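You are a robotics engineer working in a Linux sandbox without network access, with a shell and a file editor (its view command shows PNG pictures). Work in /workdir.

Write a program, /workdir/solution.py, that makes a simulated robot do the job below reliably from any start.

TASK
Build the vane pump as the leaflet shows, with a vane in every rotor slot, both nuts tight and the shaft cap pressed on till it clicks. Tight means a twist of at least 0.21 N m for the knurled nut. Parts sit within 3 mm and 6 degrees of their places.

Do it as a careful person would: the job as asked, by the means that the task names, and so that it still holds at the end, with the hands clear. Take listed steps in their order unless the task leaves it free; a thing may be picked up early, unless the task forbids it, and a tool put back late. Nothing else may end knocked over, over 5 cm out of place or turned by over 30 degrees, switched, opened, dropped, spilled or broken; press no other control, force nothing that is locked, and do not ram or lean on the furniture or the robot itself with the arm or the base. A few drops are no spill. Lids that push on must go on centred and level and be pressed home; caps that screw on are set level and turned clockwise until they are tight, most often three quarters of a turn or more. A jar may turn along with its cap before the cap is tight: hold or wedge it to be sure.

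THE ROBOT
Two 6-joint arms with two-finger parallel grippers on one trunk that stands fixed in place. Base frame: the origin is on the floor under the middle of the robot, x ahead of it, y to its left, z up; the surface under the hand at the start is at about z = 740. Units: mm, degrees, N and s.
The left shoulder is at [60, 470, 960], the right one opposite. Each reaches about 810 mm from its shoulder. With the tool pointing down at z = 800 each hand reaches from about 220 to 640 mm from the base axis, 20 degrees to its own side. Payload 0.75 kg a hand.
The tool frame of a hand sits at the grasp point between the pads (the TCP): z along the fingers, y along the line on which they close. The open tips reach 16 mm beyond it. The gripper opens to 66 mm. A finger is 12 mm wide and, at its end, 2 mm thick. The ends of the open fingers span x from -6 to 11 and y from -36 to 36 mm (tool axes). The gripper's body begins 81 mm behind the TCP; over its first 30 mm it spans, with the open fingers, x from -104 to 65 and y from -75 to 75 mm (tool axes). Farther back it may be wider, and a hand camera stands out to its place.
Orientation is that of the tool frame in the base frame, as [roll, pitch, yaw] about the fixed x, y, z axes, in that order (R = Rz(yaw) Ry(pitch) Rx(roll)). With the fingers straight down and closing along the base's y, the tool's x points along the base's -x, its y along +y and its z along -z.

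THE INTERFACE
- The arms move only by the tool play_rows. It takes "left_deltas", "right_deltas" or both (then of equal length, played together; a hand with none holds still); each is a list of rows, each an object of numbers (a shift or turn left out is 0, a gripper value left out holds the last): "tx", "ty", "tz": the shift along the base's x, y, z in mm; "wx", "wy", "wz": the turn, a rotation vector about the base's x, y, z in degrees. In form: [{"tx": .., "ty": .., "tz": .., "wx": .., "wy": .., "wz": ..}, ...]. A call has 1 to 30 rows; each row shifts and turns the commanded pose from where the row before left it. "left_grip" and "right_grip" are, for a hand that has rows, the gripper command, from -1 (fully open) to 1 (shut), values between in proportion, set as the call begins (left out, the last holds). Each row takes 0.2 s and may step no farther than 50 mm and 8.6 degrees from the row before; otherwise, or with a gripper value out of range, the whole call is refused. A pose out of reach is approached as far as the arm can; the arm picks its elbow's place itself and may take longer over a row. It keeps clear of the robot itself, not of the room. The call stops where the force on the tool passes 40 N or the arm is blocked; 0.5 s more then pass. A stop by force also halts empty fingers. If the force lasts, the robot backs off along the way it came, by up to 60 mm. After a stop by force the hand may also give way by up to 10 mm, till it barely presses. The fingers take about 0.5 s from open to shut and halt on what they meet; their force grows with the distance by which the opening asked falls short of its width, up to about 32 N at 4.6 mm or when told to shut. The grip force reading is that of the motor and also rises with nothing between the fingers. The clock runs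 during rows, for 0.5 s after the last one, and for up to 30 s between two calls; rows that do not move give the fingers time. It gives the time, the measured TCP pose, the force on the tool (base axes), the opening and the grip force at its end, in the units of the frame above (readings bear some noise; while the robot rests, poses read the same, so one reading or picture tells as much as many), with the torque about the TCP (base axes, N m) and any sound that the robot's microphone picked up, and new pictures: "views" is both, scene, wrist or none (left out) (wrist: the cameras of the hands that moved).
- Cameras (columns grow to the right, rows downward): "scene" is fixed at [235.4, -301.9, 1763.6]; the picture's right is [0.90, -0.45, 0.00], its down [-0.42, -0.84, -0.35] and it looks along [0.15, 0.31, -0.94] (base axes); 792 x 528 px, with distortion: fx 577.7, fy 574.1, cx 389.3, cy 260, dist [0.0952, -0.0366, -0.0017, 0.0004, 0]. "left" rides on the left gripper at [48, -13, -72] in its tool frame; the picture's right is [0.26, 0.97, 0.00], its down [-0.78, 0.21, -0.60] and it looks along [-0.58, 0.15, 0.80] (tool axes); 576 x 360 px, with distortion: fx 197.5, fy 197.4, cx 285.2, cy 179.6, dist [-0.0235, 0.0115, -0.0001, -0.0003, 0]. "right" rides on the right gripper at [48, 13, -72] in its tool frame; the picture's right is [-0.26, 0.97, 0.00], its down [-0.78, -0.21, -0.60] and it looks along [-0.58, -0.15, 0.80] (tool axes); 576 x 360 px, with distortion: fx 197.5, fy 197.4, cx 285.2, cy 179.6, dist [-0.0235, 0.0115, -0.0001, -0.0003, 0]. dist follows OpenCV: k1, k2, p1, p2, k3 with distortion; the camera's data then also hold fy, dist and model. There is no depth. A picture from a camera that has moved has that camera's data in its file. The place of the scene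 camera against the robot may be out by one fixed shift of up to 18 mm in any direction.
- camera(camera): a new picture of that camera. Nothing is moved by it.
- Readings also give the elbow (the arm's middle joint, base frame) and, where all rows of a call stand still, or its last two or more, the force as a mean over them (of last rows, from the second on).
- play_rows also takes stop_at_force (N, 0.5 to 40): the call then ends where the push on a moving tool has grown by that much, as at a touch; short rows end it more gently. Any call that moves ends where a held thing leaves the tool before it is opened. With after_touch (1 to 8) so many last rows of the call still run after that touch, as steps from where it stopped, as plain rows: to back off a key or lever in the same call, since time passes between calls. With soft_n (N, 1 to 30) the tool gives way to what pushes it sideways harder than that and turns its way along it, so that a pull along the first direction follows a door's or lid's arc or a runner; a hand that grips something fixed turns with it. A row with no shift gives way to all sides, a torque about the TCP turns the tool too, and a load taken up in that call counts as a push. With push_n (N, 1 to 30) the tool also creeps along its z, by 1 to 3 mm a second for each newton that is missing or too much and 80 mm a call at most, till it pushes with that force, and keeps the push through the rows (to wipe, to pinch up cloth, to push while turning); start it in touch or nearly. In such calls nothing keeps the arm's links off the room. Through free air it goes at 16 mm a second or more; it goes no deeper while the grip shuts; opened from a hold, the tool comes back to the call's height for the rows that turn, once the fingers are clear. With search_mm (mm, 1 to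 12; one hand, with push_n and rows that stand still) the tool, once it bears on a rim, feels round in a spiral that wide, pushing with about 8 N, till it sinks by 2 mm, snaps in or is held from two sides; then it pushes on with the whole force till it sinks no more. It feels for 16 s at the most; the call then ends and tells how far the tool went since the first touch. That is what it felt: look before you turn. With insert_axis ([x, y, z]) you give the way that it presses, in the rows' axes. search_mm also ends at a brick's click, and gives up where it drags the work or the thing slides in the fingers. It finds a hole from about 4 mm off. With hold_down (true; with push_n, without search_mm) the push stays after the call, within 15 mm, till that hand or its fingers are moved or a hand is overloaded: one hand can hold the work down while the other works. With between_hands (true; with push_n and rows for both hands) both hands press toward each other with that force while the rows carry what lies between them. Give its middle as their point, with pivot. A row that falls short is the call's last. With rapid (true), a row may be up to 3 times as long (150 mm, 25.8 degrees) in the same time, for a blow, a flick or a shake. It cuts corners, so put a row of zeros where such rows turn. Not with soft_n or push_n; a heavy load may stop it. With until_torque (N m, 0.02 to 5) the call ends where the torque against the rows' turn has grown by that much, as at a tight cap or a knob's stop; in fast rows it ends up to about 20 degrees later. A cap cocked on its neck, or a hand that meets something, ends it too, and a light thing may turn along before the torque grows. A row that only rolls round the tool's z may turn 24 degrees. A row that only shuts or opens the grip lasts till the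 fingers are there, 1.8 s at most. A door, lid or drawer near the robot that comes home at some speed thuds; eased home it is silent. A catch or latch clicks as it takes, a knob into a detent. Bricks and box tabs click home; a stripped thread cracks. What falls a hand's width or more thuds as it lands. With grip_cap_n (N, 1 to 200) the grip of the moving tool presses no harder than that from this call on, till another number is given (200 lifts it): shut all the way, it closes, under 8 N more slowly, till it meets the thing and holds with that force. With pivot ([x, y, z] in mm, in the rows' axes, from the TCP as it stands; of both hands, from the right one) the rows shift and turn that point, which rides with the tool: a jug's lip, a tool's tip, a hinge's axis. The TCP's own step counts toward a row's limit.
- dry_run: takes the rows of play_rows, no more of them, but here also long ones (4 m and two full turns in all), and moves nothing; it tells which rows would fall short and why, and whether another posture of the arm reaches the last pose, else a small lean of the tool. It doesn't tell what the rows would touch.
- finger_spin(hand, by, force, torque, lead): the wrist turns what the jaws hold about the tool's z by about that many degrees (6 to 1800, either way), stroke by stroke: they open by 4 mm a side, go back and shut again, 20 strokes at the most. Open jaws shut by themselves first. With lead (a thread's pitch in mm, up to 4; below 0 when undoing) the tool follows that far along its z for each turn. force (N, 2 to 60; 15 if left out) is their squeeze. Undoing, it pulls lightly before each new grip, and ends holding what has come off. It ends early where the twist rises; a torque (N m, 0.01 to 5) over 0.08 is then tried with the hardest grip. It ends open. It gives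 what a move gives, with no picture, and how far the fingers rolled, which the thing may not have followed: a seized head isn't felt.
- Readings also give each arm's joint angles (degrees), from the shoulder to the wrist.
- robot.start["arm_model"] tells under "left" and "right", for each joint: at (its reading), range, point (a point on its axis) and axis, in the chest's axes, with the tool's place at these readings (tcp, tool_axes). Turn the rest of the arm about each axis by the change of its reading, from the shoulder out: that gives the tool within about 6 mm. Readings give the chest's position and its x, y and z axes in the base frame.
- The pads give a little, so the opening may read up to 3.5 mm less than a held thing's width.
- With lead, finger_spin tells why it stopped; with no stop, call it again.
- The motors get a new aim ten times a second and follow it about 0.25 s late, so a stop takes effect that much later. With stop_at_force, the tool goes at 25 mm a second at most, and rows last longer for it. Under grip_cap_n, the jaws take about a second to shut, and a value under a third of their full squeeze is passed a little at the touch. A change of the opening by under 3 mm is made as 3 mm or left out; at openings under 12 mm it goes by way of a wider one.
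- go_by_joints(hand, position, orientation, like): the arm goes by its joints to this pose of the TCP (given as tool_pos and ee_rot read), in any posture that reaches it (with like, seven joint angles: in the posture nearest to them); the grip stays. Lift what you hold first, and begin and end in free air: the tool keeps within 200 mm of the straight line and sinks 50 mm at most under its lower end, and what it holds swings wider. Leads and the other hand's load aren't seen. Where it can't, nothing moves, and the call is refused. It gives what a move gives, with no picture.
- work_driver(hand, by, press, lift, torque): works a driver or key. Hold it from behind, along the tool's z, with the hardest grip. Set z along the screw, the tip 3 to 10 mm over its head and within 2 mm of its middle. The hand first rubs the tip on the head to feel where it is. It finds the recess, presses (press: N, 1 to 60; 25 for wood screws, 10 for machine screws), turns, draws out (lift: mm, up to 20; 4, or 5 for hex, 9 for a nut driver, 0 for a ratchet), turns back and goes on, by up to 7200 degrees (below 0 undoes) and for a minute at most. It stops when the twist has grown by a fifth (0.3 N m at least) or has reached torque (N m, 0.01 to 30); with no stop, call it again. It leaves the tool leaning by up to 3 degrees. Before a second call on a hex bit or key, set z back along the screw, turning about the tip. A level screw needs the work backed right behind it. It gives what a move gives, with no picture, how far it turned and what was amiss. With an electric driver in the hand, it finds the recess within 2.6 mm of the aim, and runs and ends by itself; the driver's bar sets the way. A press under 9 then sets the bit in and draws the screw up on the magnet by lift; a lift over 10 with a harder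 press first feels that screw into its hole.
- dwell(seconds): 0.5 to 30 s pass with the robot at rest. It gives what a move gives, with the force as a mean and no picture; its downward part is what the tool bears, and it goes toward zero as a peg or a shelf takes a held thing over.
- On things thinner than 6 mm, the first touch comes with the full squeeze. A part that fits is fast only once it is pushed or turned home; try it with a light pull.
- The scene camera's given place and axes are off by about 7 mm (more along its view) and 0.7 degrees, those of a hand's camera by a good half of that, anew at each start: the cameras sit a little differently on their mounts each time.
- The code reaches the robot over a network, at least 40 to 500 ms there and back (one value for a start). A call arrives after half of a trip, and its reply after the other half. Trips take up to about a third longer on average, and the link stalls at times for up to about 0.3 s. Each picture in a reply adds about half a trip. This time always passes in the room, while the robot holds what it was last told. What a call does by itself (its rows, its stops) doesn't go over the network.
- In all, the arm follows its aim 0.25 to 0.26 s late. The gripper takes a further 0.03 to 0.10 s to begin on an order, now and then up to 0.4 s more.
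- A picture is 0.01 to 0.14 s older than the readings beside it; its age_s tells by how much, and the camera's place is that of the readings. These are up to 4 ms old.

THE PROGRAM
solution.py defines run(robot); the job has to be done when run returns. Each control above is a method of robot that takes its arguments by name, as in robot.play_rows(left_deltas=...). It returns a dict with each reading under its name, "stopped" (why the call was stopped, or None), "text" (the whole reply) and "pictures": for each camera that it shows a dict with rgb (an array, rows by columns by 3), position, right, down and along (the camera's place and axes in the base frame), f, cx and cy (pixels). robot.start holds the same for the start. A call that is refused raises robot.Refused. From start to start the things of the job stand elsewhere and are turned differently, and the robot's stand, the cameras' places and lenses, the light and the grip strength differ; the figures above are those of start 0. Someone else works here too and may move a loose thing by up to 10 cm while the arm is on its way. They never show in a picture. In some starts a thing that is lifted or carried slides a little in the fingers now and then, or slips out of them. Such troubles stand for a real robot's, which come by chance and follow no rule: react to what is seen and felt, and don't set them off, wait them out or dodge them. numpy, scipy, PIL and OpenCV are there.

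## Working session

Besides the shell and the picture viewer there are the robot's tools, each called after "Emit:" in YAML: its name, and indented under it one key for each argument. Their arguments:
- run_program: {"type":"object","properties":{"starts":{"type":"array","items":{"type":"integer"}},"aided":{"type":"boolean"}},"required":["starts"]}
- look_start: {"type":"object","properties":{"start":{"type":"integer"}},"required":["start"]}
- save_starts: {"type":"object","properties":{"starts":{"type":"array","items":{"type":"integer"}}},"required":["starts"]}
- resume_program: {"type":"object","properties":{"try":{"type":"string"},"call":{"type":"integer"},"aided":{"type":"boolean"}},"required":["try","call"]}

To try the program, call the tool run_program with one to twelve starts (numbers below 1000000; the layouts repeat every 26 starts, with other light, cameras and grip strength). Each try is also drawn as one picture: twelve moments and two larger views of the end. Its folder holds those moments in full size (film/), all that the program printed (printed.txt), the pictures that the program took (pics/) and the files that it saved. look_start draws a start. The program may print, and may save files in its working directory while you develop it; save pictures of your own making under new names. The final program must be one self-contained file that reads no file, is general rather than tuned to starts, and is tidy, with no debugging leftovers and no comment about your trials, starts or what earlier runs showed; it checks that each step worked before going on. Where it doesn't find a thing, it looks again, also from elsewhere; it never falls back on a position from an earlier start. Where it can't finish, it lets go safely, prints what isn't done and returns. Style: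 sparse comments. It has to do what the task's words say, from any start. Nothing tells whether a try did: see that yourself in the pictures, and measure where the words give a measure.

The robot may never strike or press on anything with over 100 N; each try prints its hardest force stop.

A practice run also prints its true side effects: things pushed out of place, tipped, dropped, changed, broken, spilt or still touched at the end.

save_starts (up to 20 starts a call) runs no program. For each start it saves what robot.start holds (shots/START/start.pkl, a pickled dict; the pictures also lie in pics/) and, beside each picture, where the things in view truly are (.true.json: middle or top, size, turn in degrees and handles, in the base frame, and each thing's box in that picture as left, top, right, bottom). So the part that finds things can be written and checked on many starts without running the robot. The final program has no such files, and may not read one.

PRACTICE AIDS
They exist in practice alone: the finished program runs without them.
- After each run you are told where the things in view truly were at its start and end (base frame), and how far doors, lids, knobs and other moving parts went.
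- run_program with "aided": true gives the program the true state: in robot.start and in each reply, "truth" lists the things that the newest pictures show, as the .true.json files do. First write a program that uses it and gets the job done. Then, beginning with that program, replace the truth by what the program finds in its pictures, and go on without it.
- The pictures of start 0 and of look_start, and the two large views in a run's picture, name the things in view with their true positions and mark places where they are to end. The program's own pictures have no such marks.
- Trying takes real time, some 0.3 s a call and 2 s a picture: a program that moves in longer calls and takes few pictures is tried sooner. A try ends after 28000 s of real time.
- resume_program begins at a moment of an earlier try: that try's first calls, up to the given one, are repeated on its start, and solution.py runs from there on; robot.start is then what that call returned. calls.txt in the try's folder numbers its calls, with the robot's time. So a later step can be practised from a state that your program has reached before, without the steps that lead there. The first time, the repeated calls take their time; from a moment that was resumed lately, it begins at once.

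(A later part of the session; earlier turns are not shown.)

```bash
cd /workdir; wc src/*.py; cat my/build.sh; cat src/j_hands.py
```

```text
   119    380   2563 src/a_geom.py
   126    878   5645 src/b_shape.py
   215   1504  10944 src/c_parts.py
   188   1356   9760 src/d_view.py
    79    556   3378 src/e_kin.py
   361   2085  16760 src/f_world.py
   210   1385  10775 src/g_arm.py
   196   1337   9723 src/h_plan.py
   309   1916  16673 src/i_cell.py
   490   3010  26561 src/j_hands.py
   268   1591  13718 src/k_build.py
  2561  15998 126500 total
#!/bin/bash
# build.sh [experiment file]: dev build with hooks; no argument: the clean program
cd /workdir
if [ -z "$1" ]; then cat src/*.py | grep -v '^ *log(' > solution.py; else cat src/*.py my/hooks.py "$1" > solution.py; fi
python -c "import ast;ast.parse(open('/workdir/solution.py').read())"
# ---------------------------------------------------------------- picking and fitting

Plan = collections.namedtuple('Plan', 'cost arm hold grip seat', defaults=(np.inf, None, None, None, None))
EASY = 1.3
HOVER = 28.0


@dataclasses.dataclass(eq=False)
class Seat:
    """Where a thing belongs, on a parent or on the table.

    entries are the heights above it at which the thing meets something; it is let go at the height end.
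    It comes down from the side that drift points to. ways are its choices of price, lean and end."""
    parent: Thing
    M: np.ndarray
    entries: tuple = (0,)
    end: float = 0.0
    drift: tuple = (0, 0, 0)
    lean: tuple = (0, 0, 0)
    ways: tuple = ()

    def pose(self, height=0.0):
        shift = UP * height + np.multiply(self.drift, max(height - self.entries[0] - 4, 0))
        return (self.parent.pose() if self.parent else np.eye(4)) @ moved(self.M, np.r_[shift, self.lean])

    def turned(self, M):
        return dataclasses.replace(self, M=self.M @ M)

    def choices(self):
        return [(price, dataclasses.replace(self, lean=lean, end=end)) for price, lean, end in self.ways] or [(0, self)]

    def offset(self, thing):
        """How a thing lies against the seat: shift and turn in the axes of a level seat."""
        M = inv(self.parent.pose()) @ thing.pose() if self.parent else thing.pose()
        return local_delta(self.M, moved(M, -np.r_[0, 0, 0, self.lean]))

    def holds(self, thing, height=2.8):
        """Whether a thing is in line with the seat and at most a height above it."""
        off = self.offset(thing)
        return thing.known and norm(off[:2]) < 3.5 and -4 < off[2] < height


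def approach_way(pose):
    """The direction nearest to straight up that keeps a thing midway between the fingers."""
    way = UP - pose[:3, 1] * pose[2, 1]
    return way / norm(way)


def pairing(pick, place, hold):
    """Cost of each grip at the pick, with the best like side for it at the place."""
    barred = np.where((TILTS < hold.tilts[0]) | (TILTS > hold.tilts[1]), np.inf, 0)
    return pick + place.min(-3, keepdims=True) + np.maximum(10 - TILTS, 0) / 60 + barred + hold.price


class Fitter(Cell):
    def __init__(self, robot):
        super().__init__(robot)
        self.seats, self.begun, self.shunned = {}, {}, collections.Counter()

    def pick_costs(self, arm, thing, pose, hold, more=Body()):
        """Costs by skew, like side, azimuth and tilt; more is something else that is in the way."""
        grips, room = grip_poses(thing.kind, hold), self.room(thing) + more
        return np.array([price + pose_costs(arm.name, pose @ skew @ grips, 45 * UP, thing.kind.weight, room,
                                            hold.wide, hold.width)
                         for price, skew in skews(thing.kind, hold)])

    def place_costs(self, arm, kind, seat, hold, room):
        """Costs by the seat's choice, like side, azimuth and tilt."""
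        return np.array([price + pose_costs(arm.name, way.pose(way.end) @ grip_poses(kind, hold),
                                            (way.pose(way.entries[0] + HOVER) - way.pose(way.end))[:3, 3], kind.weight,
                                            room, hold.width - 1, hold.loose) for price, way in seat.choices()])

    def places(self, thing, seat):
        """The costs of putting a thing on a seat, by arm and hold."""
        room = self.room(thing)
        return {(arm, hold): self.place_costs(arm, thing.kind, seat, hold, room) + self.shunned[thing, arm, hold]
                for arm in self.arms.values() for hold in thing.kind.holds
                if (not hold.spare if seat.parent else hold.suits(thing.pose()))}

    def plan(self, thing, seat, places=None, pose=None, former=Plan()):
        """How a thing is best taken from pose to its seat, which is turned to suit the grip."""
        kind, best, pose = thing.kind, Plan(), thing.pose() if pose is None else pose
        for (arm, hold), place in (places or self.places(thing, seat)).items():
            if place.min() + hold.price >= best.cost + 0.3 or not hold.suits(pose):
                continue
            cost = pairing(self.pick_costs(arm, thing, pose, hold), place.min(0), hold)
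            grips = grip_poses(kind, hold)
            askew = np.array([skew @ grips for _, skew in skews(kind, hold)])
            if former.arm is arm:
                cost -= 0.3 * (np.abs(askew - former.grip).max((-2, -1)) < 1e-6)
            i = np.unravel_index(cost.argmin(), cost.shape)
            if cost[i] < best.cost:
                way, side = np.unravel_index(place[..., i[2], i[3]].argmin(), place.shape[:2])
                turned = seat.choices()[way][1].turned(grips[side, i[2], i[3]] @ inv(grips[i[1:]]))
                best = Plan(cost[i], arm, hold, askew[i], turned)
        return best

    def free_spots(self, thing, rest, period):
        """Poses for a thing in a rest on free parts of the table, and how cramped each is."""
        points = np.array(grid(range(280, 601, 40), range(-400, 401, 40), [TABLE]), float)
        reach = xf(rest, thing.kind.shape.skin)[:, 0].max()
        gaps = np.min([s.distance(points + UP * 8) for s in self.room(thing).solids], 0) - reach
        yaws = range(0, period or 1, 20)
        return (np.array([flat(*p, yaw) @ rest for p in points[gaps > 22] for yaw in yaws]),
                np.repeat(crowding(gaps[gaps > 22], 22, 110), len(yaws)))

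    def layover(self, thing, rest, seat, places):
        """The cost of changing the grip at a free spot of the table, and that spot."""
        kind = thing.kind
        spots, cramped = self.free_spots(thing, rest, kind.period if tilt_of(rest) < 45 else 360)
        legs = np.full((2, len(spots)), np.inf)
        for arm, hold in itertools.product(self.arms.values(), kind.holds):
            first, second, clear = hold.suits(thing.pose()), (arm, hold) in places and hold.suits(rest), above_ground(kind, hold, rest)
            if clear.any() and (first or second):
                there = np.full((len(spots), *clear.shape), np.inf, np.float32)
                there[:, clear] = pose_costs(arm.name, spots[:, None] @ grip_poses(kind, hold)[clear], 45 * UP, kind.weight)
                if first:
                    pick = self.pick_costs(arm, thing, thing.pose(), hold).min(0)
                    legs[0] = np.minimum(legs[0], pairing(pick, there, hold).min((1, 2, 3)))
                if second:
                    legs[1] = np.minimum(legs[1], pairing(there, places[arm, hold].min(0), hold).min((1, 2, 3)))
        hoped, best = legs.sum(0), (np.inf, None)
        for i in np.argsort(hoped + 0.7 * cramped + norm(spots[:, :3, 3] - thing.middle(), axis=1) / 2000)[:90:3]:
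            if hoped[i] < best[0] - 0.25:
                spot = Seat(None, spots[i])
                cost = self.plan(thing, spot).cost + self.plan(thing, seat, places, spots[i]).cost
                best = min(best, (cost, spot), key=lambda b: b[0])
        return best

    def over(self, thing, grip, height):
        pose = thing.pose() @ grip
        return shifted(pose, approach_way(pose) * height)

    def confirm(self, arm, thing):
        self.look([arm], thing)
        if thing.score < 0.38:
            thing.unsettle(1.5, 0, 0, 2)
            arm.hand.loosen()
            thing.size = 0.0
            if not self.world.observe(self.views[arm], arm.hand.camera, [thing], 0.48):
                raise Trouble(f'the {thing.kind.name} is not where it was')

    def reach_round(self, arm, thing, grip, clear):
        """Lowers the open fingers round a thing, starting over whenever one of them lands on it."""
        for _ in range(3):
            self.confirm(arm, thing)
            arm.line(self.over(thing, grip, clear - 3), 3)
            arm.trim(self.over(thing, grip, clear - 3), across=1.2, height=3)
            arm.line(self.over(thing, grip, 1.5), 5, free=False)
            self.look([arm], thing)
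            arm.trim(self.over(thing, grip, 0.5), across=1.3, tries=2, free=False)
            if (arm.pose() - self.over(thing, grip, 0))[2, 3] < 3.5:
                return True
            arm.line(self.over(thing, grip, clear + 3), 4, free=False)
            thing.unsettle(1.5, 0, 0, 1.5)
        return False

    def grasp(self, thing, seat, places=None):
        """Takes hold of a thing for its seat: the arm, and the seat turned to suit the grip."""
        kind, plan, root, places = thing.kind, Plan(), thing.root(), places or self.places(thing, seat)
        for _ in range(4):
            former, plan = plan, self.plan(thing, seat, places, former=plan)
            _, arm, hold, grip, turned = plan
            if not arm:
                raise Trouble(f'no hand can take the {kind.name} to its place')
            clear = kind.depth(hold) + 6
            back = self.over(thing, grip, clear + 10) @ flat(8, 0, -35)
            if former.arm is arm and norm(delta(arm.pose(), back)) < 25:
                break
            self.travel(arm, back)
            if root is not self.base:
                root.unsettle(2.1, *np.multiply(LEANS.get(root.kind, (0, 0)), 0.7), 1)
            self.confirm(arm, thing)
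        self.make_room(arm, [self.over(thing, grip, h) for h in (0, 40)])
        arm.line(self.over(thing, grip, clear), 10, wait=1, **arm.fingers(hold.wide))
        arrived = self.reach_round(arm, thing, grip, clear)
        if arrived and hold.height < 1:
            arm.line(self.over(thing, grip, -2), 2, free=False)
        if arrived:
            arm.grip(0, 4)
        if not arrived or not arm.spans(hold.width):
            arm.grip(hold.wide)
            self.shunned.update({(thing, arm, h): 0.5 for h in (kind.holds if not arrived else [hold])})
            raise Trouble(f'the fingers missed the {kind.name}')
        arm.take_up(thing, hold)
        self.look([arm])
        return arm, turned

    def pick(self, thing, seat, places=None):
        arm, seat = self.grasp(thing, seat, places)
        self.begun.pop(thing, None)
        arm.line(raised(arm.pose(), 40), 8)
        self.see_load([arm])
        return arm, seat

    def see_load(self, eyes, *focus, jolt=1.0):
        """Looks, and checks that the first of the hands still has its load."""
        arm = eyes[0]
        if not arm.spans(arm.hold.width):
            raise Trouble(f'the {arm.load.kind.name} has slipped from the fingers')
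        self.look(eyes, *focus, jolt=jolt)

    def lay_handy(self, thing, seat, places, anyway=False):
        """Moves a thing to a free spot of the table if one grip will not take it to its seat."""
        kind, slender = thing.kind, thing.kind in SLENDER
        if not thing.known or (self.plan(thing, seat, places).cost > EASY and thing.root() is thing
                               and not self.borne_out(thing)):
            self.locate(thing)
        for relaid in range(2):
            cost = np.inf if anyway else self.plan(thing, seat, places).cost
            detour, spot = (np.inf, None) if slender or cost <= EASY else self.layover(thing, UPRIGHT, seat, places)
            log('direct %.1f detour %.1f' % (cost, detour))
            if relaid or tilt_of(thing.pose()) < 45 or min(cost, detour) < 7:
                break
            upright = {(arm, hold): np.where(above_ground(kind, hold, UPRIGHT), 0, np.inf)[None]
                       for arm in self.arms.values() for hold in kind.holds}
            price, side = self.layover(thing, kind.rests[1], seat, places if slender else upright)
            log('relay %.1f' % price)
            if not side or price > min(cost, detour) + 3:
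                break
            self.set_down(*self.pick(thing, side))
        if detour + (1.0 if kind is VANE else 0.6) < cost:
            self.set_down(*self.pick(thing, spot))

    def fetch(self, thing, seat):
        places = self.places(thing, seat)
        self.lay_handy(thing, seat, places)
        return self.pick(thing, seat, places)

    def watch(self, worker, target, poses):
        """Brings the other hand's camera to where it sees target from another side than the worker's does."""
        arm = self.other(worker)
        views = np.r_[arm.pose()[None], viewpoints(arm.name, target, (135, 175, 230), (12, 25, 40, 55))]
        eyes = views[:, :3, 3] + views[:, :3, :3] @ CAMERA[arm.name][:3, 3]
        rays = (eyes - target) / norm(eyes - target, axis=1)[:, None]
        own = xf(poses[0], CAMERA[worker.name][:3, 3]) - target
        q = inverse(arm.name, views)
        cost = (strain(q) + 1.5 * (rays[:, :2] @ own[:2] / norm(own[:2])) ** 2 + norm(eyes - target, axis=1) / 150
                + 0.8 * (rays[:, 2] - 0.45) ** 2 + np.nan_to_num(np.abs(q - arm.hand.joints())).max(1) / 500)
        C = xf(inv(arm.hand.camera.pose()), target)
        cost[0] += -0.25 if abs(C[0]) < 0.7 * C[2] and -0.6 * C[2] < C[1] < 0.15 * C[2] else np.inf
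        busy = sum((arm_body(worker, pose) for pose in poses), self.room())
        screens = hand_body(worker.hand.opening, None, poses[0], 1.5).solids + self.room().solids
        fingers, lens = hand_body(arm.hand.opening, grow=3).solids[:4], CAMERA[arm.name][:3, 3]
        r = min(worker.load.kind.high[0], 20) if worker.load else 10
        marks = target + np.array(grid((-r, r), (-r, r), (3, 10, 18)))
        order = np.argsort(cost)[:min((cost < np.inf).sum(), 260)]
        if len(order):
            cost[order] += 2 * crowding(hand_body(arm.hand.opening).clearance(views[order], busy), 8, 25)
            cost[order] += [3 * (hidden(screens, eyes[i], marks) | hidden(fingers, lens, xf(inv(views[i]), marks))).mean()
                            for i in order]
        for i in sorted(order, key=lambda i: cost[i])[:4]:
            if cost[i] < np.inf and (i == 0 or self.go(arm, views[i])):
                return [worker, arm]
        self.make_room(worker, poses)
        return [worker]

    def above(self, arm, seat, height):
        """Tool pose that has the load at a height above its seat."""
        return seat.pose(height) @ inv(arm.load.M)

    def aim_at(self, seat, height, eyes):
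        arm = eyes[0]
        for _ in range(3):
            off = seat.offset(arm.load)
            if norm(off[:2]) < 0.7 and norm(off[3:]) < 0.43 * arm.load.kind.slant and abs(off[2] - height) < 2:
                break
            arm.trim(self.above(arm, seat, height), arm.load.M[:3, 3], 0.7, 2, 2)
            self.see_load(eyes, seat.parent)

    def line_up(self, arm, seat, later=()):
        """Brings the load to above where it enters, and returns its hand and the one that watches."""
        entry = seat.entries[0]
        self.travel(arm, self.above(arm, seat, entry + HOVER))
        self.see_load([arm], seat.parent)
        poses = [self.above(arm, seat, h) for h in (entry + 3, seat.end, entry + 40)]
        eyes = self.watch(arm, seat.pose(entry)[:3, 3], poses + list(later))
        self.begun[arm.load] = seat
        self.see_load(eyes, seat.parent)
        for height, step in ((11, 8), (4, 3)):
            arm.line(self.above(arm, seat, entry + height), step)
            self.see_load(eyes, seat.parent)
        self.aim_at(seat, entry + 3, eyes)
        return eyes

    def lower(self, seat, eyes):
        """Works the load down to where it is let go, backing off wherever it catches."""
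        arm, stalls, tries, slack = eyes[0], 0, 0, 0.0
        thing = arm.load
        off = seat.offset(thing)
        while off[2] > seat.end + 1:
            height = off[2]
            ahead = max([e for e in seat.entries if e < height + 4], default=-np.inf)
            step = 4.5 if height < ahead + 4 else min(max(height - ahead - 2, 4.5), 14)
            arm.sway(*(self.above(arm, seat, h - slack) for h in (height, max(height - step, seat.end - 2))), thing.M[:3, 3],
                     0.8 + 0.5 * stalls, 0.6 * stalls * bool(thing.kind.period), step / 6.5)
            if seat.parent is self.rotor:
                self.rotor.doubt((0.05, 0.05, 0, 0, 0, 1))
            self.see_load(eyes, seat.parent, jolt=3)
            off = seat.offset(thing)
            log('   off', S(off))
            stalls, slack = (stalls + 1, min(slack + 2.5, 7.5)) if height - off[2] < 1.2 else (0, slack / 2)
            perched = norm(off[:2]) > 1.2 and any(abs(off[2] - e) < 2 for e in seat.entries)
            if stalls and off[2] < seat.end + 2.8 and not perched and norm(off[3:5]) < thing.kind.slant:
                break
            if stalls > (0 if perched else 2) or norm(off[3:5]) > thing.kind.slant:
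                stalls, tries, slack = 0, tries + 1, slack / 3
                if tries > 8:
                    raise Trouble(f'the {thing.kind.name} does not go in')
                arm.line(self.above(arm, seat, off[2] + 5), 3, free=False)
                self.see_load(eyes, seat.parent, jolt=3)
                self.aim_at(seat, off[2] + 4, eyes)
                off = seat.offset(thing)

    def release(self, arm, opening):
        arm.drop()
        arm.relax()
        arm.grip(opening)

    def flush(self, vane, eyes):
        """Whether a steep view has a vane's colour in its slot and none round about; None without such a view."""
        points = xf(vane.pose(), grid((-3, 0, 3), [0], [22.4]) + grid((-3, 1, 5), (-5.5, 5.5), [22.4]) + grid((-9, 11.5), [0], [22.4]))
        for arm in eyes:
            view, camera = self.views[arm], arm.hand.camera
            C, ray = xf(inv(camera.pose()), points), camera.pose()[:3, 3] - points[1]
            shown = view.shows(C) & ~hidden(self.world.solids_but(camera, VANE, RING, ROTOR), np.zeros(3), C)
            if ray[2] > 0.5 * norm(ray) and norm(ray) < 200 and shown[:3].sum() > 1 and shown[3:].sum() > 4:
                brown = view.sample(view.likeness('brown'), C) > 0.8
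                log('   flush', arm.name, shown * 1, brown * 1)
                return brown[:3][shown[:3]].mean() > 0.6 and (brown & shown)[3:].sum() < 2
        return None

    def on_seat(self, thing, seat, eyes):
        """Whether the latest pictures, or more of them, have a thing on its seat."""
        if seat.parent is not self.rotor:
            return thing.score > 0.35 and seat.holds(thing) and norm(seat.offset(thing)[3:5]) < 2.5
        for arms in itertools.chain([eyes], ([arm] for arm in self.looks_round(seat.pose(22)[:3, 3], 125, self.base))):
            thing.M = seat.M
            if self.flush(thing, arms):
                return True
        return False

    def let_go(self, seat, eyes):
        """Leaves the load on its seat, and checks that it is there."""
        arm = eyes[0]
        thing, hold, seat = arm.load, arm.hold, dataclasses.replace(seat, lean=(0, 0, 0))
        left = inv(seat.parent.pose()) @ thing.pose()
        self.release(arm, hold.loose)
        thing.put(seat.parent, seat.M, (0.3, 0.3, 1.5, 0.7, 0.7, 1.5 * thing.oriented()))
        try:
            arm.line(raised(arm.pose(), thing.kind.depth(hold) + 25), 8)
            self.look(eyes, thing)
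            log('   seated', S(seat.offset(thing)), '%.2f' % thing.score, true_of(thing.kind.name, thing.middle()))
            if not self.on_seat(thing, seat, eyes):
                raise Trouble(f'the {thing.kind.name} is not on its seat')
        except Trouble:
            thing.put(seat.parent, left, IN_PLACE)
            raise
        self.fix(thing, seat)

    def fix(self, thing, seat):
        self.begun.pop(thing, None)
        thing.put(seat.parent, seat.M @ flat(yaw=seat.offset(thing)[5]), (0.2, 0.2, 0.2, 0.2, 0.2, 0.7 * thing.oriented()))

    def put_in(self, arm, seat):
        eyes = self.line_up(arm, seat)
        self.lower(seat, eyes)
        self.let_go(seat, eyes)

    def set_down(self, arm, spot):
        thing, hold = arm.load, arm.hold
        self.make_room(arm, [self.above(arm, spot, 0)])
        self.travel(arm, self.above(arm, spot, 35))
        self.see_load([arm])
        for height in (8, 3, -2, -4):
            arm.line(self.above(arm, spot, height), 4, free=height > 5)
            if height < 0 and (thing.middle() - xf(spot.pose(height + 3), thing.kind.middle))[2] > 0:
                break
        thing.put(None, thing.kind.level(thing.pose(), TABLE), np.zeros(6))
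        thing.unsettle(3, *FIRM, 3)
        thing.fell = True
        self.release(arm, hold.wide)
        arm.line(raised(arm.pose(), thing.kind.depth(hold) + 35), 8)
        self.confirm(arm, thing)

    def threaded(self, thing):
        """Whether a thing has entered its seat so far that it stays there when it is let go."""
        return thing in self.begun and self.begun[thing].holds(thing, self.begun[thing].entries[0] - 4)

    def fit(self, thing, seat):
        """Takes a thing to its seat; a plate that has stuck on its way down is worked on from there."""
        if thing.root() is self.base and thing not in self.begun and norm((thing.pose() - seat.pose())[:3, 3]) < 3:
            return
        if seat.entries[0] < 32 or not self.threaded(thing):
            return self.put_in(*self.fetch(thing, seat))
        seat = self.begun[thing]
        arm, _ = self.grasp(thing, seat)
        eyes = self.watch(arm, thing.middle(), [arm.pose(), self.above(arm, seat, seat.end), raised(arm.pose(), 40)])
        self.lower(seat, eyes)
        self.let_go(seat, eyes)

    def holes(self, thing):
        """The free places in the tray and in the pump body that take a thing."""
        holes = [Seat(self.tray, M, (26 - M[2, 3],), 3) for kind, M in TRAY_PLACES if kind is thing.kind]
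        holes += [seat for part, seat in self.seats.items() if part.kind is thing.kind and part.kind in SLENDER]
        return [hole for hole in holes if not any(hole.holds(t) for t in self.world.known() if t is not thing)]

    def put_away(self, arm):
        """Leaves the load wherever that is easiest: a slender one in a hole, others on the table."""
        thing, hold, room, slender = arm.load, arm.hold, self.room(), arm.load.kind in SLENDER
        self.shunned[thing, arm, hold] += 0.7
        self.begun.pop(thing, None)
        spots, cramped = self.free_spots(thing, hold.rest, 360)
        easy = np.argsort(pose_costs(arm.name, spots @ inv(thing.M), 45 * UP, arm.weight) + cramped)[:200]
        costs = cramped[easy] + pose_costs(arm.name, spots[easy] @ inv(thing.M), 45 * UP, arm.weight, room, hold.width, hold.wide)
        choices = [(costs[i] + 5 * slender, Seat(None, spots[easy[i]])) for i in np.argsort(costs)[:12:4]]
        for hole in self.holes(thing) * slender:
            seats = [hole.turned(flat(yaw=yaw)) for yaw in range(0, 360, thing.kind.period or 10)]
            poses = np.array([self.above(arm, seat, seat.end) for seat in seats])
            costs = pose_costs(arm.name, poses, 60 * UP, arm.weight, room, hold.width, hold.loose)
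            choices.append((costs.min() + 2 * (hole.parent is self.base), seats[costs.argmin()]))
        for cost, seat in sorted(choices, key=lambda c: c[0]):
            if cost < np.inf and self.go(arm, self.above(arm, seat, seat.entries[0] + 35)):
                return (self.put_in if seat.parent else self.set_down)(arm, seat)
        self.go_home(self.other(arm))
        raise Trouble(f'there is nowhere to leave the {thing.kind.name}')

    def free_hand(self, arm):
        """Takes a hand out of the work and leaves what it still holds in a safe place."""
        thing = arm.load
        if thing and not arm.spans(arm.hold.width):
            thing.put(None, thing.pose(), np.zeros(6))
            thing.known, thing.fell = False, True
            arm.drop()
        elif thing and self.threaded(thing):
            parent = self.begun[thing].parent
            thing.put(parent, inv(parent.pose()) @ thing.pose(), IN_PLACE)
            self.release(arm, arm.hold.loose)
        if not arm.load and arm.asked < arm.hand.opening:
            self.release(arm, arm.hand.opening + 8)
        foot = min(thing.pose()[2, 3], arm.pose()[2, 3] - 20) if arm.load else arm.pose()[2, 3] - 16
        rise = min(BODY_TOP + 85 - foot, 85)
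        if rise > 0 and norm((arm.pose() - self.base.pose())[:2, 3]) < 70 and arm.straight(raised(arm.pose(), rise)) is not None:
            arm.line(raised(arm.pose(), rise), 5, free=False)
        if arm.load:
            self.put_away(arm)

    def found_in(self, thing, seat):
        """Looks whether a thing that was last over a seat has come down on it, or has stuck on its way there."""
        seat, last = dataclasses.replace(seat, lean=(0, 0, 0), drift=(0, 0, 0)), thing.pose()
        off, sigma = seat.offset(thing), np.array([1, 1, 1.5, 3, 3, 2 * bool(thing.kind.period)])
        heights = np.arange(0, np.clip(off[2], 0, seat.entries[0] + 3) + 2, 4)
        guesses = [(seat.parent, raised(seat.M, height), sigma * (1 if height else 0.4)) for height in heights]
        scores, thing.known = np.zeros((0, len(heights))), False
        for arm in self.looks_round(seat.pose(thing.kind.height)[:3, 3], 130, seat.parent) if norm(off[:2]) < 12 else ():
            scores = np.vstack([scores, 0 * heights])
            for k, guess in enumerate(guesses):
                thing.put(*guess)
                scores[-1, k] = (self.world.match(self.views[arm], arm.hand.camera, [thing]) or (None, 0.4))[1]
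            log('   in', S(scores[-1], 2))
            thing.put(*guesses[0])
            if seat.parent is self.rotor and self.flush(thing, [arm]):
                self.fix(thing, seat)
                return True
            thing.known = False
        scores = scores.min(0, initial=min(len(scores), 1)) + 0.03 * (heights == 0)
        if scores.max() > 0.45:
            thing.put(*guesses[scores.argmax()])
            self.look([arm], thing)
            if seat.holds(thing) and self.on_seat(thing, seat, [arm]):
                self.fix(thing, seat)
                return True
            if seat.parent is not self.rotor or not seat.holds(thing):
                return True
        thing.put(None, last, np.zeros(6))
        thing.known, thing.fell = False, True
        return False

    def recover(self, thing):
        """Frees the hands after trouble with a thing, and finds out where it is."""
        for arm in self.arms.values():
            self.free_hand(arm)
        if thing in self.begun:
            if self.found_in(thing, self.begun[thing]):
                return
            del self.begun[thing]
        elif thing.known and thing.root() is self.base and (thing.kind is not NUT or self.borne_out(thing)):
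            return
        if thing.known or not any(self.found_in(thing, hole) for hole in self.holes(thing)):
            self.locate(thing)
```

```bash
cd /workdir; cat src/i_cell.py
```

```text
# ---------------------------------------------------------------- the robot in its room

TABLE_AREA, LEAFLET_AREA = (225, 790, -600, 640), (560, 900, -350, 350)
LEANS = {**dict.fromkeys(PLATES, (9, 9)), **dict.fromkeys((NUT, CAP, ROTOR), (2, 3))}
FIRM, TUMBLED = (0.3, 0.15), (4, 10)
LEVELS = (0, 10, 15, 18, 26)
IN_PLACE = (0.2, 0.2, 0.05, 0.3, 0.3, 0.5)


def area_round(point, reach):
    return max(point[0] - reach, TABLE_AREA[0]), point[0] + reach, point[1] - reach, point[1] + reach


class Cell:
    def __init__(self, robot):
        self.robot, self.world = robot, World()
        self.arms = {name: Arm(self, name) for name in SIDES}
        self.clicked = False
        self.take(robot.start)
        self.base, self.tray, self.board, self.leaflet, self.ring, self.cover, self.cap, *self.nuts = (
            Thing(self.world, kind) for kind in (BASE, TRAY, BOARD, LEAFLET, RING, COVER, CAP, NUT, NUT))
        *self.pins, self.shaft, self.rotor = (Thing(self.world, kind) for kind, _ in TRAY_PLACES[:4])
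        self.vanes = [Thing(self.world, VANE) for _ in range(6)]
        self.bronze, self.steel = (Thing(self.world, kind) for kind, _ in BOARD_PLACES)
        self.views = {}

    def take(self, reply):
        for arm in self.arms.values():
            arm.take(reply)
        heard = ' '.join(line for line in reply.get('text', '').split('\n') if line.startswith('heard'))
        self.clicked |= 'snap' in heard or 'click' in heard
        return reply

    def other(self, arm):
        return self.arms['left' if arm.name == 'right' else 'right']

    def room(self, *without):
        held = [arm.load for arm in self.arms.values()]
        return STAND + Body([(t.kind.shape, t.pose()) for t in self.world.known() if t not in without and t not in held])

    def snap(self, *arms):
        reply = self.take(self.robot.play_rows(views='wrist', **{arm.name + '_deltas': [{}] for arm in arms}))
        return {arm: reply['pictures'].get(arm.name) or self.robot.camera(camera=arm.name)['pictures'][arm.name]
                for arm in arms}

    def look(self, arms, *focus, jolt=1.0):
        """Takes pictures with the hands' cameras and fits the things in focus, the loads and what lies near."""
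        for t in self.world.things:
            t.score = t.size = 0.0
        loads = [arm.load for arm in self.arms.values() if arm.load]
        for load in loads:
            load.doubt(pinch_doubt(load.M, 0.2 * jolt, 0.6 * jolt))
        for arm, picture in self.snap(*arms).items():
            self.views[arm] = View(picture)
        for arm in arms:
            self.fit_view(arm, [t.root() for t in focus], loads)

    def fit_view(self, arm, focus, loads):
        view, camera = self.views[arm], arm.hand.camera
        rays = {t: camera.pose()[:3, 3] - t.middle() for t in self.world.known()
                if t.root() is t and t is not self.leaflet and t not in focus + loads}
        near = [t for t, ray in rays.items() if norm(ray) < min(180 + t.kind.radius, 2.2 * ray[2])]
        for lead in sorted(dict.fromkeys(focus + loads), key=lambda t: t.parent is not arm.hand):
            if lead in loads:
                wideners = [lambda: lead.doubt(pinch_doubt(lead.M, 3, 7))]
            else:
                wideners = [arm.hand.loosen] + [arm.hand.unlearn] * (lead is self.base)
            least = 0.4 if lead not in loads else 0.36 if lead.size < 10 else 0.45
            self.world.observe(view, camera, self.world.group(lead), least, *wideners)
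        for lead in near:
            self.world.observe(view, camera, self.world.group(lead), 0.62)

    def go(self, arm, goal):
        """Takes a hand to goal by a clear way, if there is one."""
        other = arm_body(self.other(arm))
        free = hand_body(max(arm.hand.opening, arm.asked), arm.load).clearance(goal[None], other)[0] > 2
        if free and arm.burden(arm.hand.joints()) > HEAVY + 10 and (corners := tuck(arm, self.room() + other)):
            arm.follow(joint_path(corners))
        corners = find_way(arm, goal, self.room() + other) if free else None
        if corners is None:
            return False
        arm.follow(joint_path(corners))
        if norm(delta(arm.pose(), goal)[:3]) > 4:
            arm.settle(arm.aim)
        if norm(delta(arm.pose(), goal)[:3]) > 30:
            raise Trouble(f'the {arm.name} hand was held up on its way')
        return True

    def go_home(self, arm):
        return self.go(arm, home_pose(arm.name))

    def get_to(self, arm, goal):
        """Takes a hand to goal, sending the other one home if it is in the way."""
        return self.go(arm, goal) or self.go_home(self.other(arm)) and self.go(arm, goal)

    def travel(self, arm, goal):
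        if not self.get_to(arm, goal):
            raise Trouble(f'the {arm.name} hand finds no clear way')

    def make_room(self, arm, poses):
        other = self.other(arm)
        if hand_body(OPEN, arm.load).clearance(np.array(poses), arm_body(other)).min() < 2:
            self.go_home(other)

    def calibrate(self, arm):
        done = 0
        for opening in (OPEN, 22, 44, 56, 32):
            arm.grip(opening, 4)
            done += self.world.calibrate(self.snap(arm)[arm], arm.hand)
            if done == 2:
                break
        arm.grip(OPEN)
        if not done:
            raise Trouble(f'the {arm.name} camera does not show its fingers')

    def ground(self, points):
        """The height of what lies uppermost at points of the table."""
        heights = TABLE + np.arange(125)
        columns = (points * (1, 1, 0))[:, None] + np.outer(heights, UP)
        inside = np.any([s.distance(columns) < 0.1 for s in self.room().solids if s.radius > 32], 0)
        return np.where(inside, heights, TABLE).max(-1)

    def sightings(self, view, camera, thing, area, lean, anyhow=False):
        """Where a view may show a thing that stands on the table, or that lies anyhow on anything."""
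        kind, thing.known = thing.kind, False
        twins = [t.middle() for t in self.world.known() if t.kind is kind]

        def likely(pose):
            middle = xf(pose, kind.middle)
            if any(norm((middle - twin)[:2]) < kind.high[0] + 6 for twin in twins):
                return False
            x, y, _ = xf(inv(self.leaflet.pose()), middle)
            if kind.holds and self.leaflet.known and abs(y) < 212 and x > (-25 if kind.colour == 'metal' else 0):
                return False
            under = self.ground(xf(pose, kind.spots)) - xf(pose, kind.shape.skin)[:, 2].min() if len(levels) > 1 else [0]
            return min(under) < 4 and max(under) > -4

        levels = [BODY_TOP if kind is BASE else TABLE + 7 if kind in PLATES else TABLE]
        if anyhow and kind in SMALL:
            levels = [*(TABLE + np.array(LEVELS)), *self.ground(self.base.pose()[None, :3, 3])]
        rests = [flat(z=z) @ rest for z in levels for rest in (kind.rests if thing.fell else kind.rests[:1])]
        return self.world.find(view, camera, kind, rests, area, lean, likely)

    def seek(self, view, camera, thing, area=TABLE_AREA, least=0.5, anyhow=False):
        """Looks for a thing in a view, and enters it."""
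        kind, lean = thing.kind, LEANS.get(thing.kind, FIRM)
        found = self.sightings(view, camera, thing, area, lean, anyhow)
        if not found or found[0][0] < least:
            return False
        score, pose, level = found[0]
        if kind in (BASE, BOARD, TRAY) and yaw_of(pose) > 0:
            pose, level = pose @ flat(yaw=180), level @ flat(yaw=180)
        self.world.enter(view, camera, thing, (score, pose, level), lean)
        contents = {TRAY: zip(self.pins + [self.shaft, self.rotor] + self.vanes, TRAY_PLACES),
                    BOARD: zip((self.bronze, self.steel), BOARD_PLACES)}
        for part, (_, M) in contents.get(kind, ()):
            if not part.seen:
                part.put(thing, M, IN_PLACE)
        return True

    def inspect(self, arm, target, distance, apart=None):
        """Brings a hand's camera to look down on target, from another side than apart; False if it has no such view."""
        views, room = viewpoints(arm.name, target, (distance, distance + 40), (50, 65, 80), (14,)), self.room()
        q, eyes = inverse(arm.name, views), views[:, :3, 3] + views[:, :3, :3] @ CAMERA[arm.name][:3, 3]
        cost = strain(q) + np.nan_to_num(np.abs(q - arm.hand.joints())).max(1) / 100 + 0.6 * views[:, 2, 2]
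        if apart is not None:
            cost += 8 * np.maximum((eyes - target) @ (apart - target) / norm(eyes - target, axis=1) / norm(apart - target) - 0.6, 0)
        order = np.argsort(cost)[:min((cost < np.inf).sum(), 50)]
        if len(order):
            screens, marks = [s for s in room.solids if s.distance(target) > 0], target + np.array(grid((-7, 0, 7), (-7, 0, 7), [1]))
            cost[order] += 2 * crowding(hand_body(OPEN, arm.load).clearance(views[order], room), 20, FAR)
            cost[order] += [3 * hidden(screens, eyes[i], marks).mean() for i in order]
        return any(cost[i] < np.inf and self.get_to(arm, views[i]) for i in sorted(order, key=lambda i: cost[i])[:3])

    def nearest(self, point):
        return self.arms['left' if point[1] > 0 else 'right']

    def look_at(self, point, distance, *focus, apart=None):
        """Looks down on a point with the nearer hand that can, and returns that hand."""
        distance += 0 if self.base.known and self.tray.known else 70
        for arm in self.nearest(point), self.other(self.nearest(point)):
            if not arm.load and self.inspect(arm, point, distance, apart):
                self.look([arm], *focus)
                return arm
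        return None

    def looks_round(self, point, distance, *focus):
        """Looks at a point from one side and then from another; yields the hand that has looked."""
        eye = None
        for _ in range(2):
            if arm := self.look_at(point, distance, *focus, apart=eye):
                eye = arm.hand.camera.pose()[:3, 3]
                yield arm

    def seek_near(self, arm, thing, point, reach, least):
        return self.seek(self.views[arm], arm.hand.camera, thing, area_round(point, reach), least, True)

    def borne_out(self, thing):
        """Looks at a thing from near, and forgets it if it is neither there nor close by."""
        point = thing.middle()
        thing.unsettle(3, 0, 0, 0)
        arm = self.look_at(point, 150, thing)
        thing.known = bool(arm) and (thing.score > 0.48 or self.seek_near(arm, thing, point, 70, 0.58))
        return thing.known

    def overviews(self):
        """Pictures from the scene camera, with the arms parked so that each shows what the ones before hid."""
        eye, points = self.world.scene.pose()[:3, 3], np.array(grid(range(260, 700, 30), range(-500, 530, 30), [TABLE]))
        for _ in range(3):
            if len(points):
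                for name, arm in self.arms.items():
                    self.go(arm, min(parks(name), key=lambda pose: shadow(name, pose, eye, points).sum()))
                points = points[np.any([shadow(name, arm.pose(), eye, points) for name, arm in self.arms.items()], 0)]
                yield View(self.robot.camera(camera='scene')['pictures']['scene'])

    def pinpoint(self, thing, point):
        """Looks at a point from two sides, and enters a fallen thing in the pose that both pictures bear out best."""
        kind, shots, guesses, room = thing.kind, [], [], self.room()
        for way, arm in zip((1, -1), self.looks_round(point, 140)):
            view, camera = self.views[arm], arm.hand.camera
            shots.append((view, inv(camera.pose()), self.world.solids_but(camera, BOARD)))
            guesses += [(f[1], way) for f in self.sightings(view, camera, thing, area_round(point, 45), TUMBLED, True)[:7]]
        body = Body([(kind.shape, np.eye(4))])
        fits = [fit_shots(kind, pose, shots[::way]) for pose, way in guesses]
        log('   fits', *['%.0f/%.2f/t%.0f/%.0f' % (f[0], f[1], tilt_of(f[2]), body.clearance(f[2][None], room)[0]) for f in sorted(fits, key=lambda f: -f[0])[:5]])
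        fits = [f for f in fits if f[1] > 0.5 and -5 < body.clearance(f[2][None], room)[0] < 7]
        if not fits:
            return False
        self.enter_fallen(thing, max(fits, key=lambda f: f[0])[2])
        self.world.observe(view, camera, [thing], 0.45)
        return True

    def enter_fallen(self, thing, pose):
        """Enters a thing at a pose, level on its ground if it is nearly so; of like ends the handier is its top."""
        kind, point = thing.kind, xf(pose, thing.kind.middle)
        if kind in (PIN, VANE, ROTOR) and pose[:3, 2] @ (shoulder(self.nearest(point).name) - point + 1000 * UP) < 0:
            pose = pose @ frame(kind.height * UP, ry(180))
        if kind is not VANE and abs(pose[2, 2]) < 0.7:
            pose = pose @ flat(yaw=heading(-pose[2, :2]))
        level = kind.level(pose, self.ground(xf(pose, kind.spots)).max())
        rests = norm(kind.attitude(level) - kind.attitude(pose)) < 0.15 and norm(xf(level, kind.middle) - point) < 4.5
        thing.put(None, level if rests else pose, np.zeros(6))
        thing.unsettle(*((3, 0.5, 0.7, 3) if rests else (3, 2, 3, 3)))

    def follow_up(self, view, camera, thing, area, least, tried):
        """Looks for a thing in a view and then from near; tried lists the places that proved wrong."""
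        if not thing.fell or thing.kind not in SMALL:
            return self.seek(view, camera, thing, area, least, True) and self.borne_out(thing)
        most = len(tried) + 3
        for score, pose, _ in self.sightings(view, camera, thing, area, TUMBLED, True):
            point = xf(pose, thing.kind.middle)
            if score > least - 0.13 and len(tried) < most and all(norm(point - p) > 22 for p in tried):
                tried.append(point)
                log('   try', S(point, 0), '%.2f' % score)
                if self.pinpoint(thing, point):
                    return True
        return False

    def seek_about(self, thing, point, distance, tried, apart=None):
        arm = self.look_at(point, distance, apart=apart)
        return bool(arm) and self.follow_up(self.views[arm], arm.hand.camera, thing, area_round(point, 160), 0.45, tried)

    def locate(self, thing):
        """Finds a thing anew: round about where it was, then from the scene camera, then all over the table."""
        holder, last, tried = thing.parent, [thing.middle()] if thing.seen else [], []
        if thing.known and holder in (self.tray, self.board):
            self.look_at(last[0], 220, holder)
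            if holder.score < 0.4:
                self.locate(holder)
                self.look_at(thing.middle(), 180, thing)
            if thing.score > 0.48:
                return
        thing.known = False
        for point in last:
            point, camera = point * (1, 1, 0) + UP * (TABLE + 20), self.nearest(point).hand.camera
            if self.seek_about(thing, point, 200, tried) or self.seek_about(thing, point, 250, tried, camera.pose()[:3, 3]):
                return
        if any(self.follow_up(view, self.world.scene, thing, TABLE_AREA, 0.4, tried) for view in self.overviews()):
            return
        thing.fell = True
        places = np.array(grid((350, 560), range(-450, 500, 225), [TABLE + 10]))
        for point in sorted(places, key=lambda p: norm(p - last[0]) if last else 0):
            if self.seek_about(thing, point, 210, tried):
                return
        raise Lost(f'the {thing.kind.name} is nowhere to be seen')

    def survey(self):
        self.world.scene.put(None, View(self.robot.start['pictures']['scene']).pose, (16, 16, 20, 0.7, 0.7, 0.7))
        for name, arm in self.arms.items():
            arm.jump(home_pose(name))
            self.calibrate(arm)
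        things = (self.leaflet, self.tray, self.base, self.board, self.cover, self.ring, self.cap, *self.nuts)
        for view in self.overviews():
            for thing in things:
                if not thing.known:
                    area = LEAFLET_AREA if thing is self.leaflet else TABLE_AREA
                    self.seek(view, self.world.scene, thing, area, 0.55 if thing.kind in LEANS else 0.4)
            if all(thing.known for thing in things):
                break
        for thing in (self.board, self.base, self.tray):
            if thing.known:
                self.look_at(thing.middle(), 230, thing)
            if not thing.known or thing.score < 0.4:
                self.locate(thing)
        arm = self.other(self.nearest(self.base.middle()))
        if self.inspect(arm, self.base.middle(), 200):
            self.look([arm], self.base)
```

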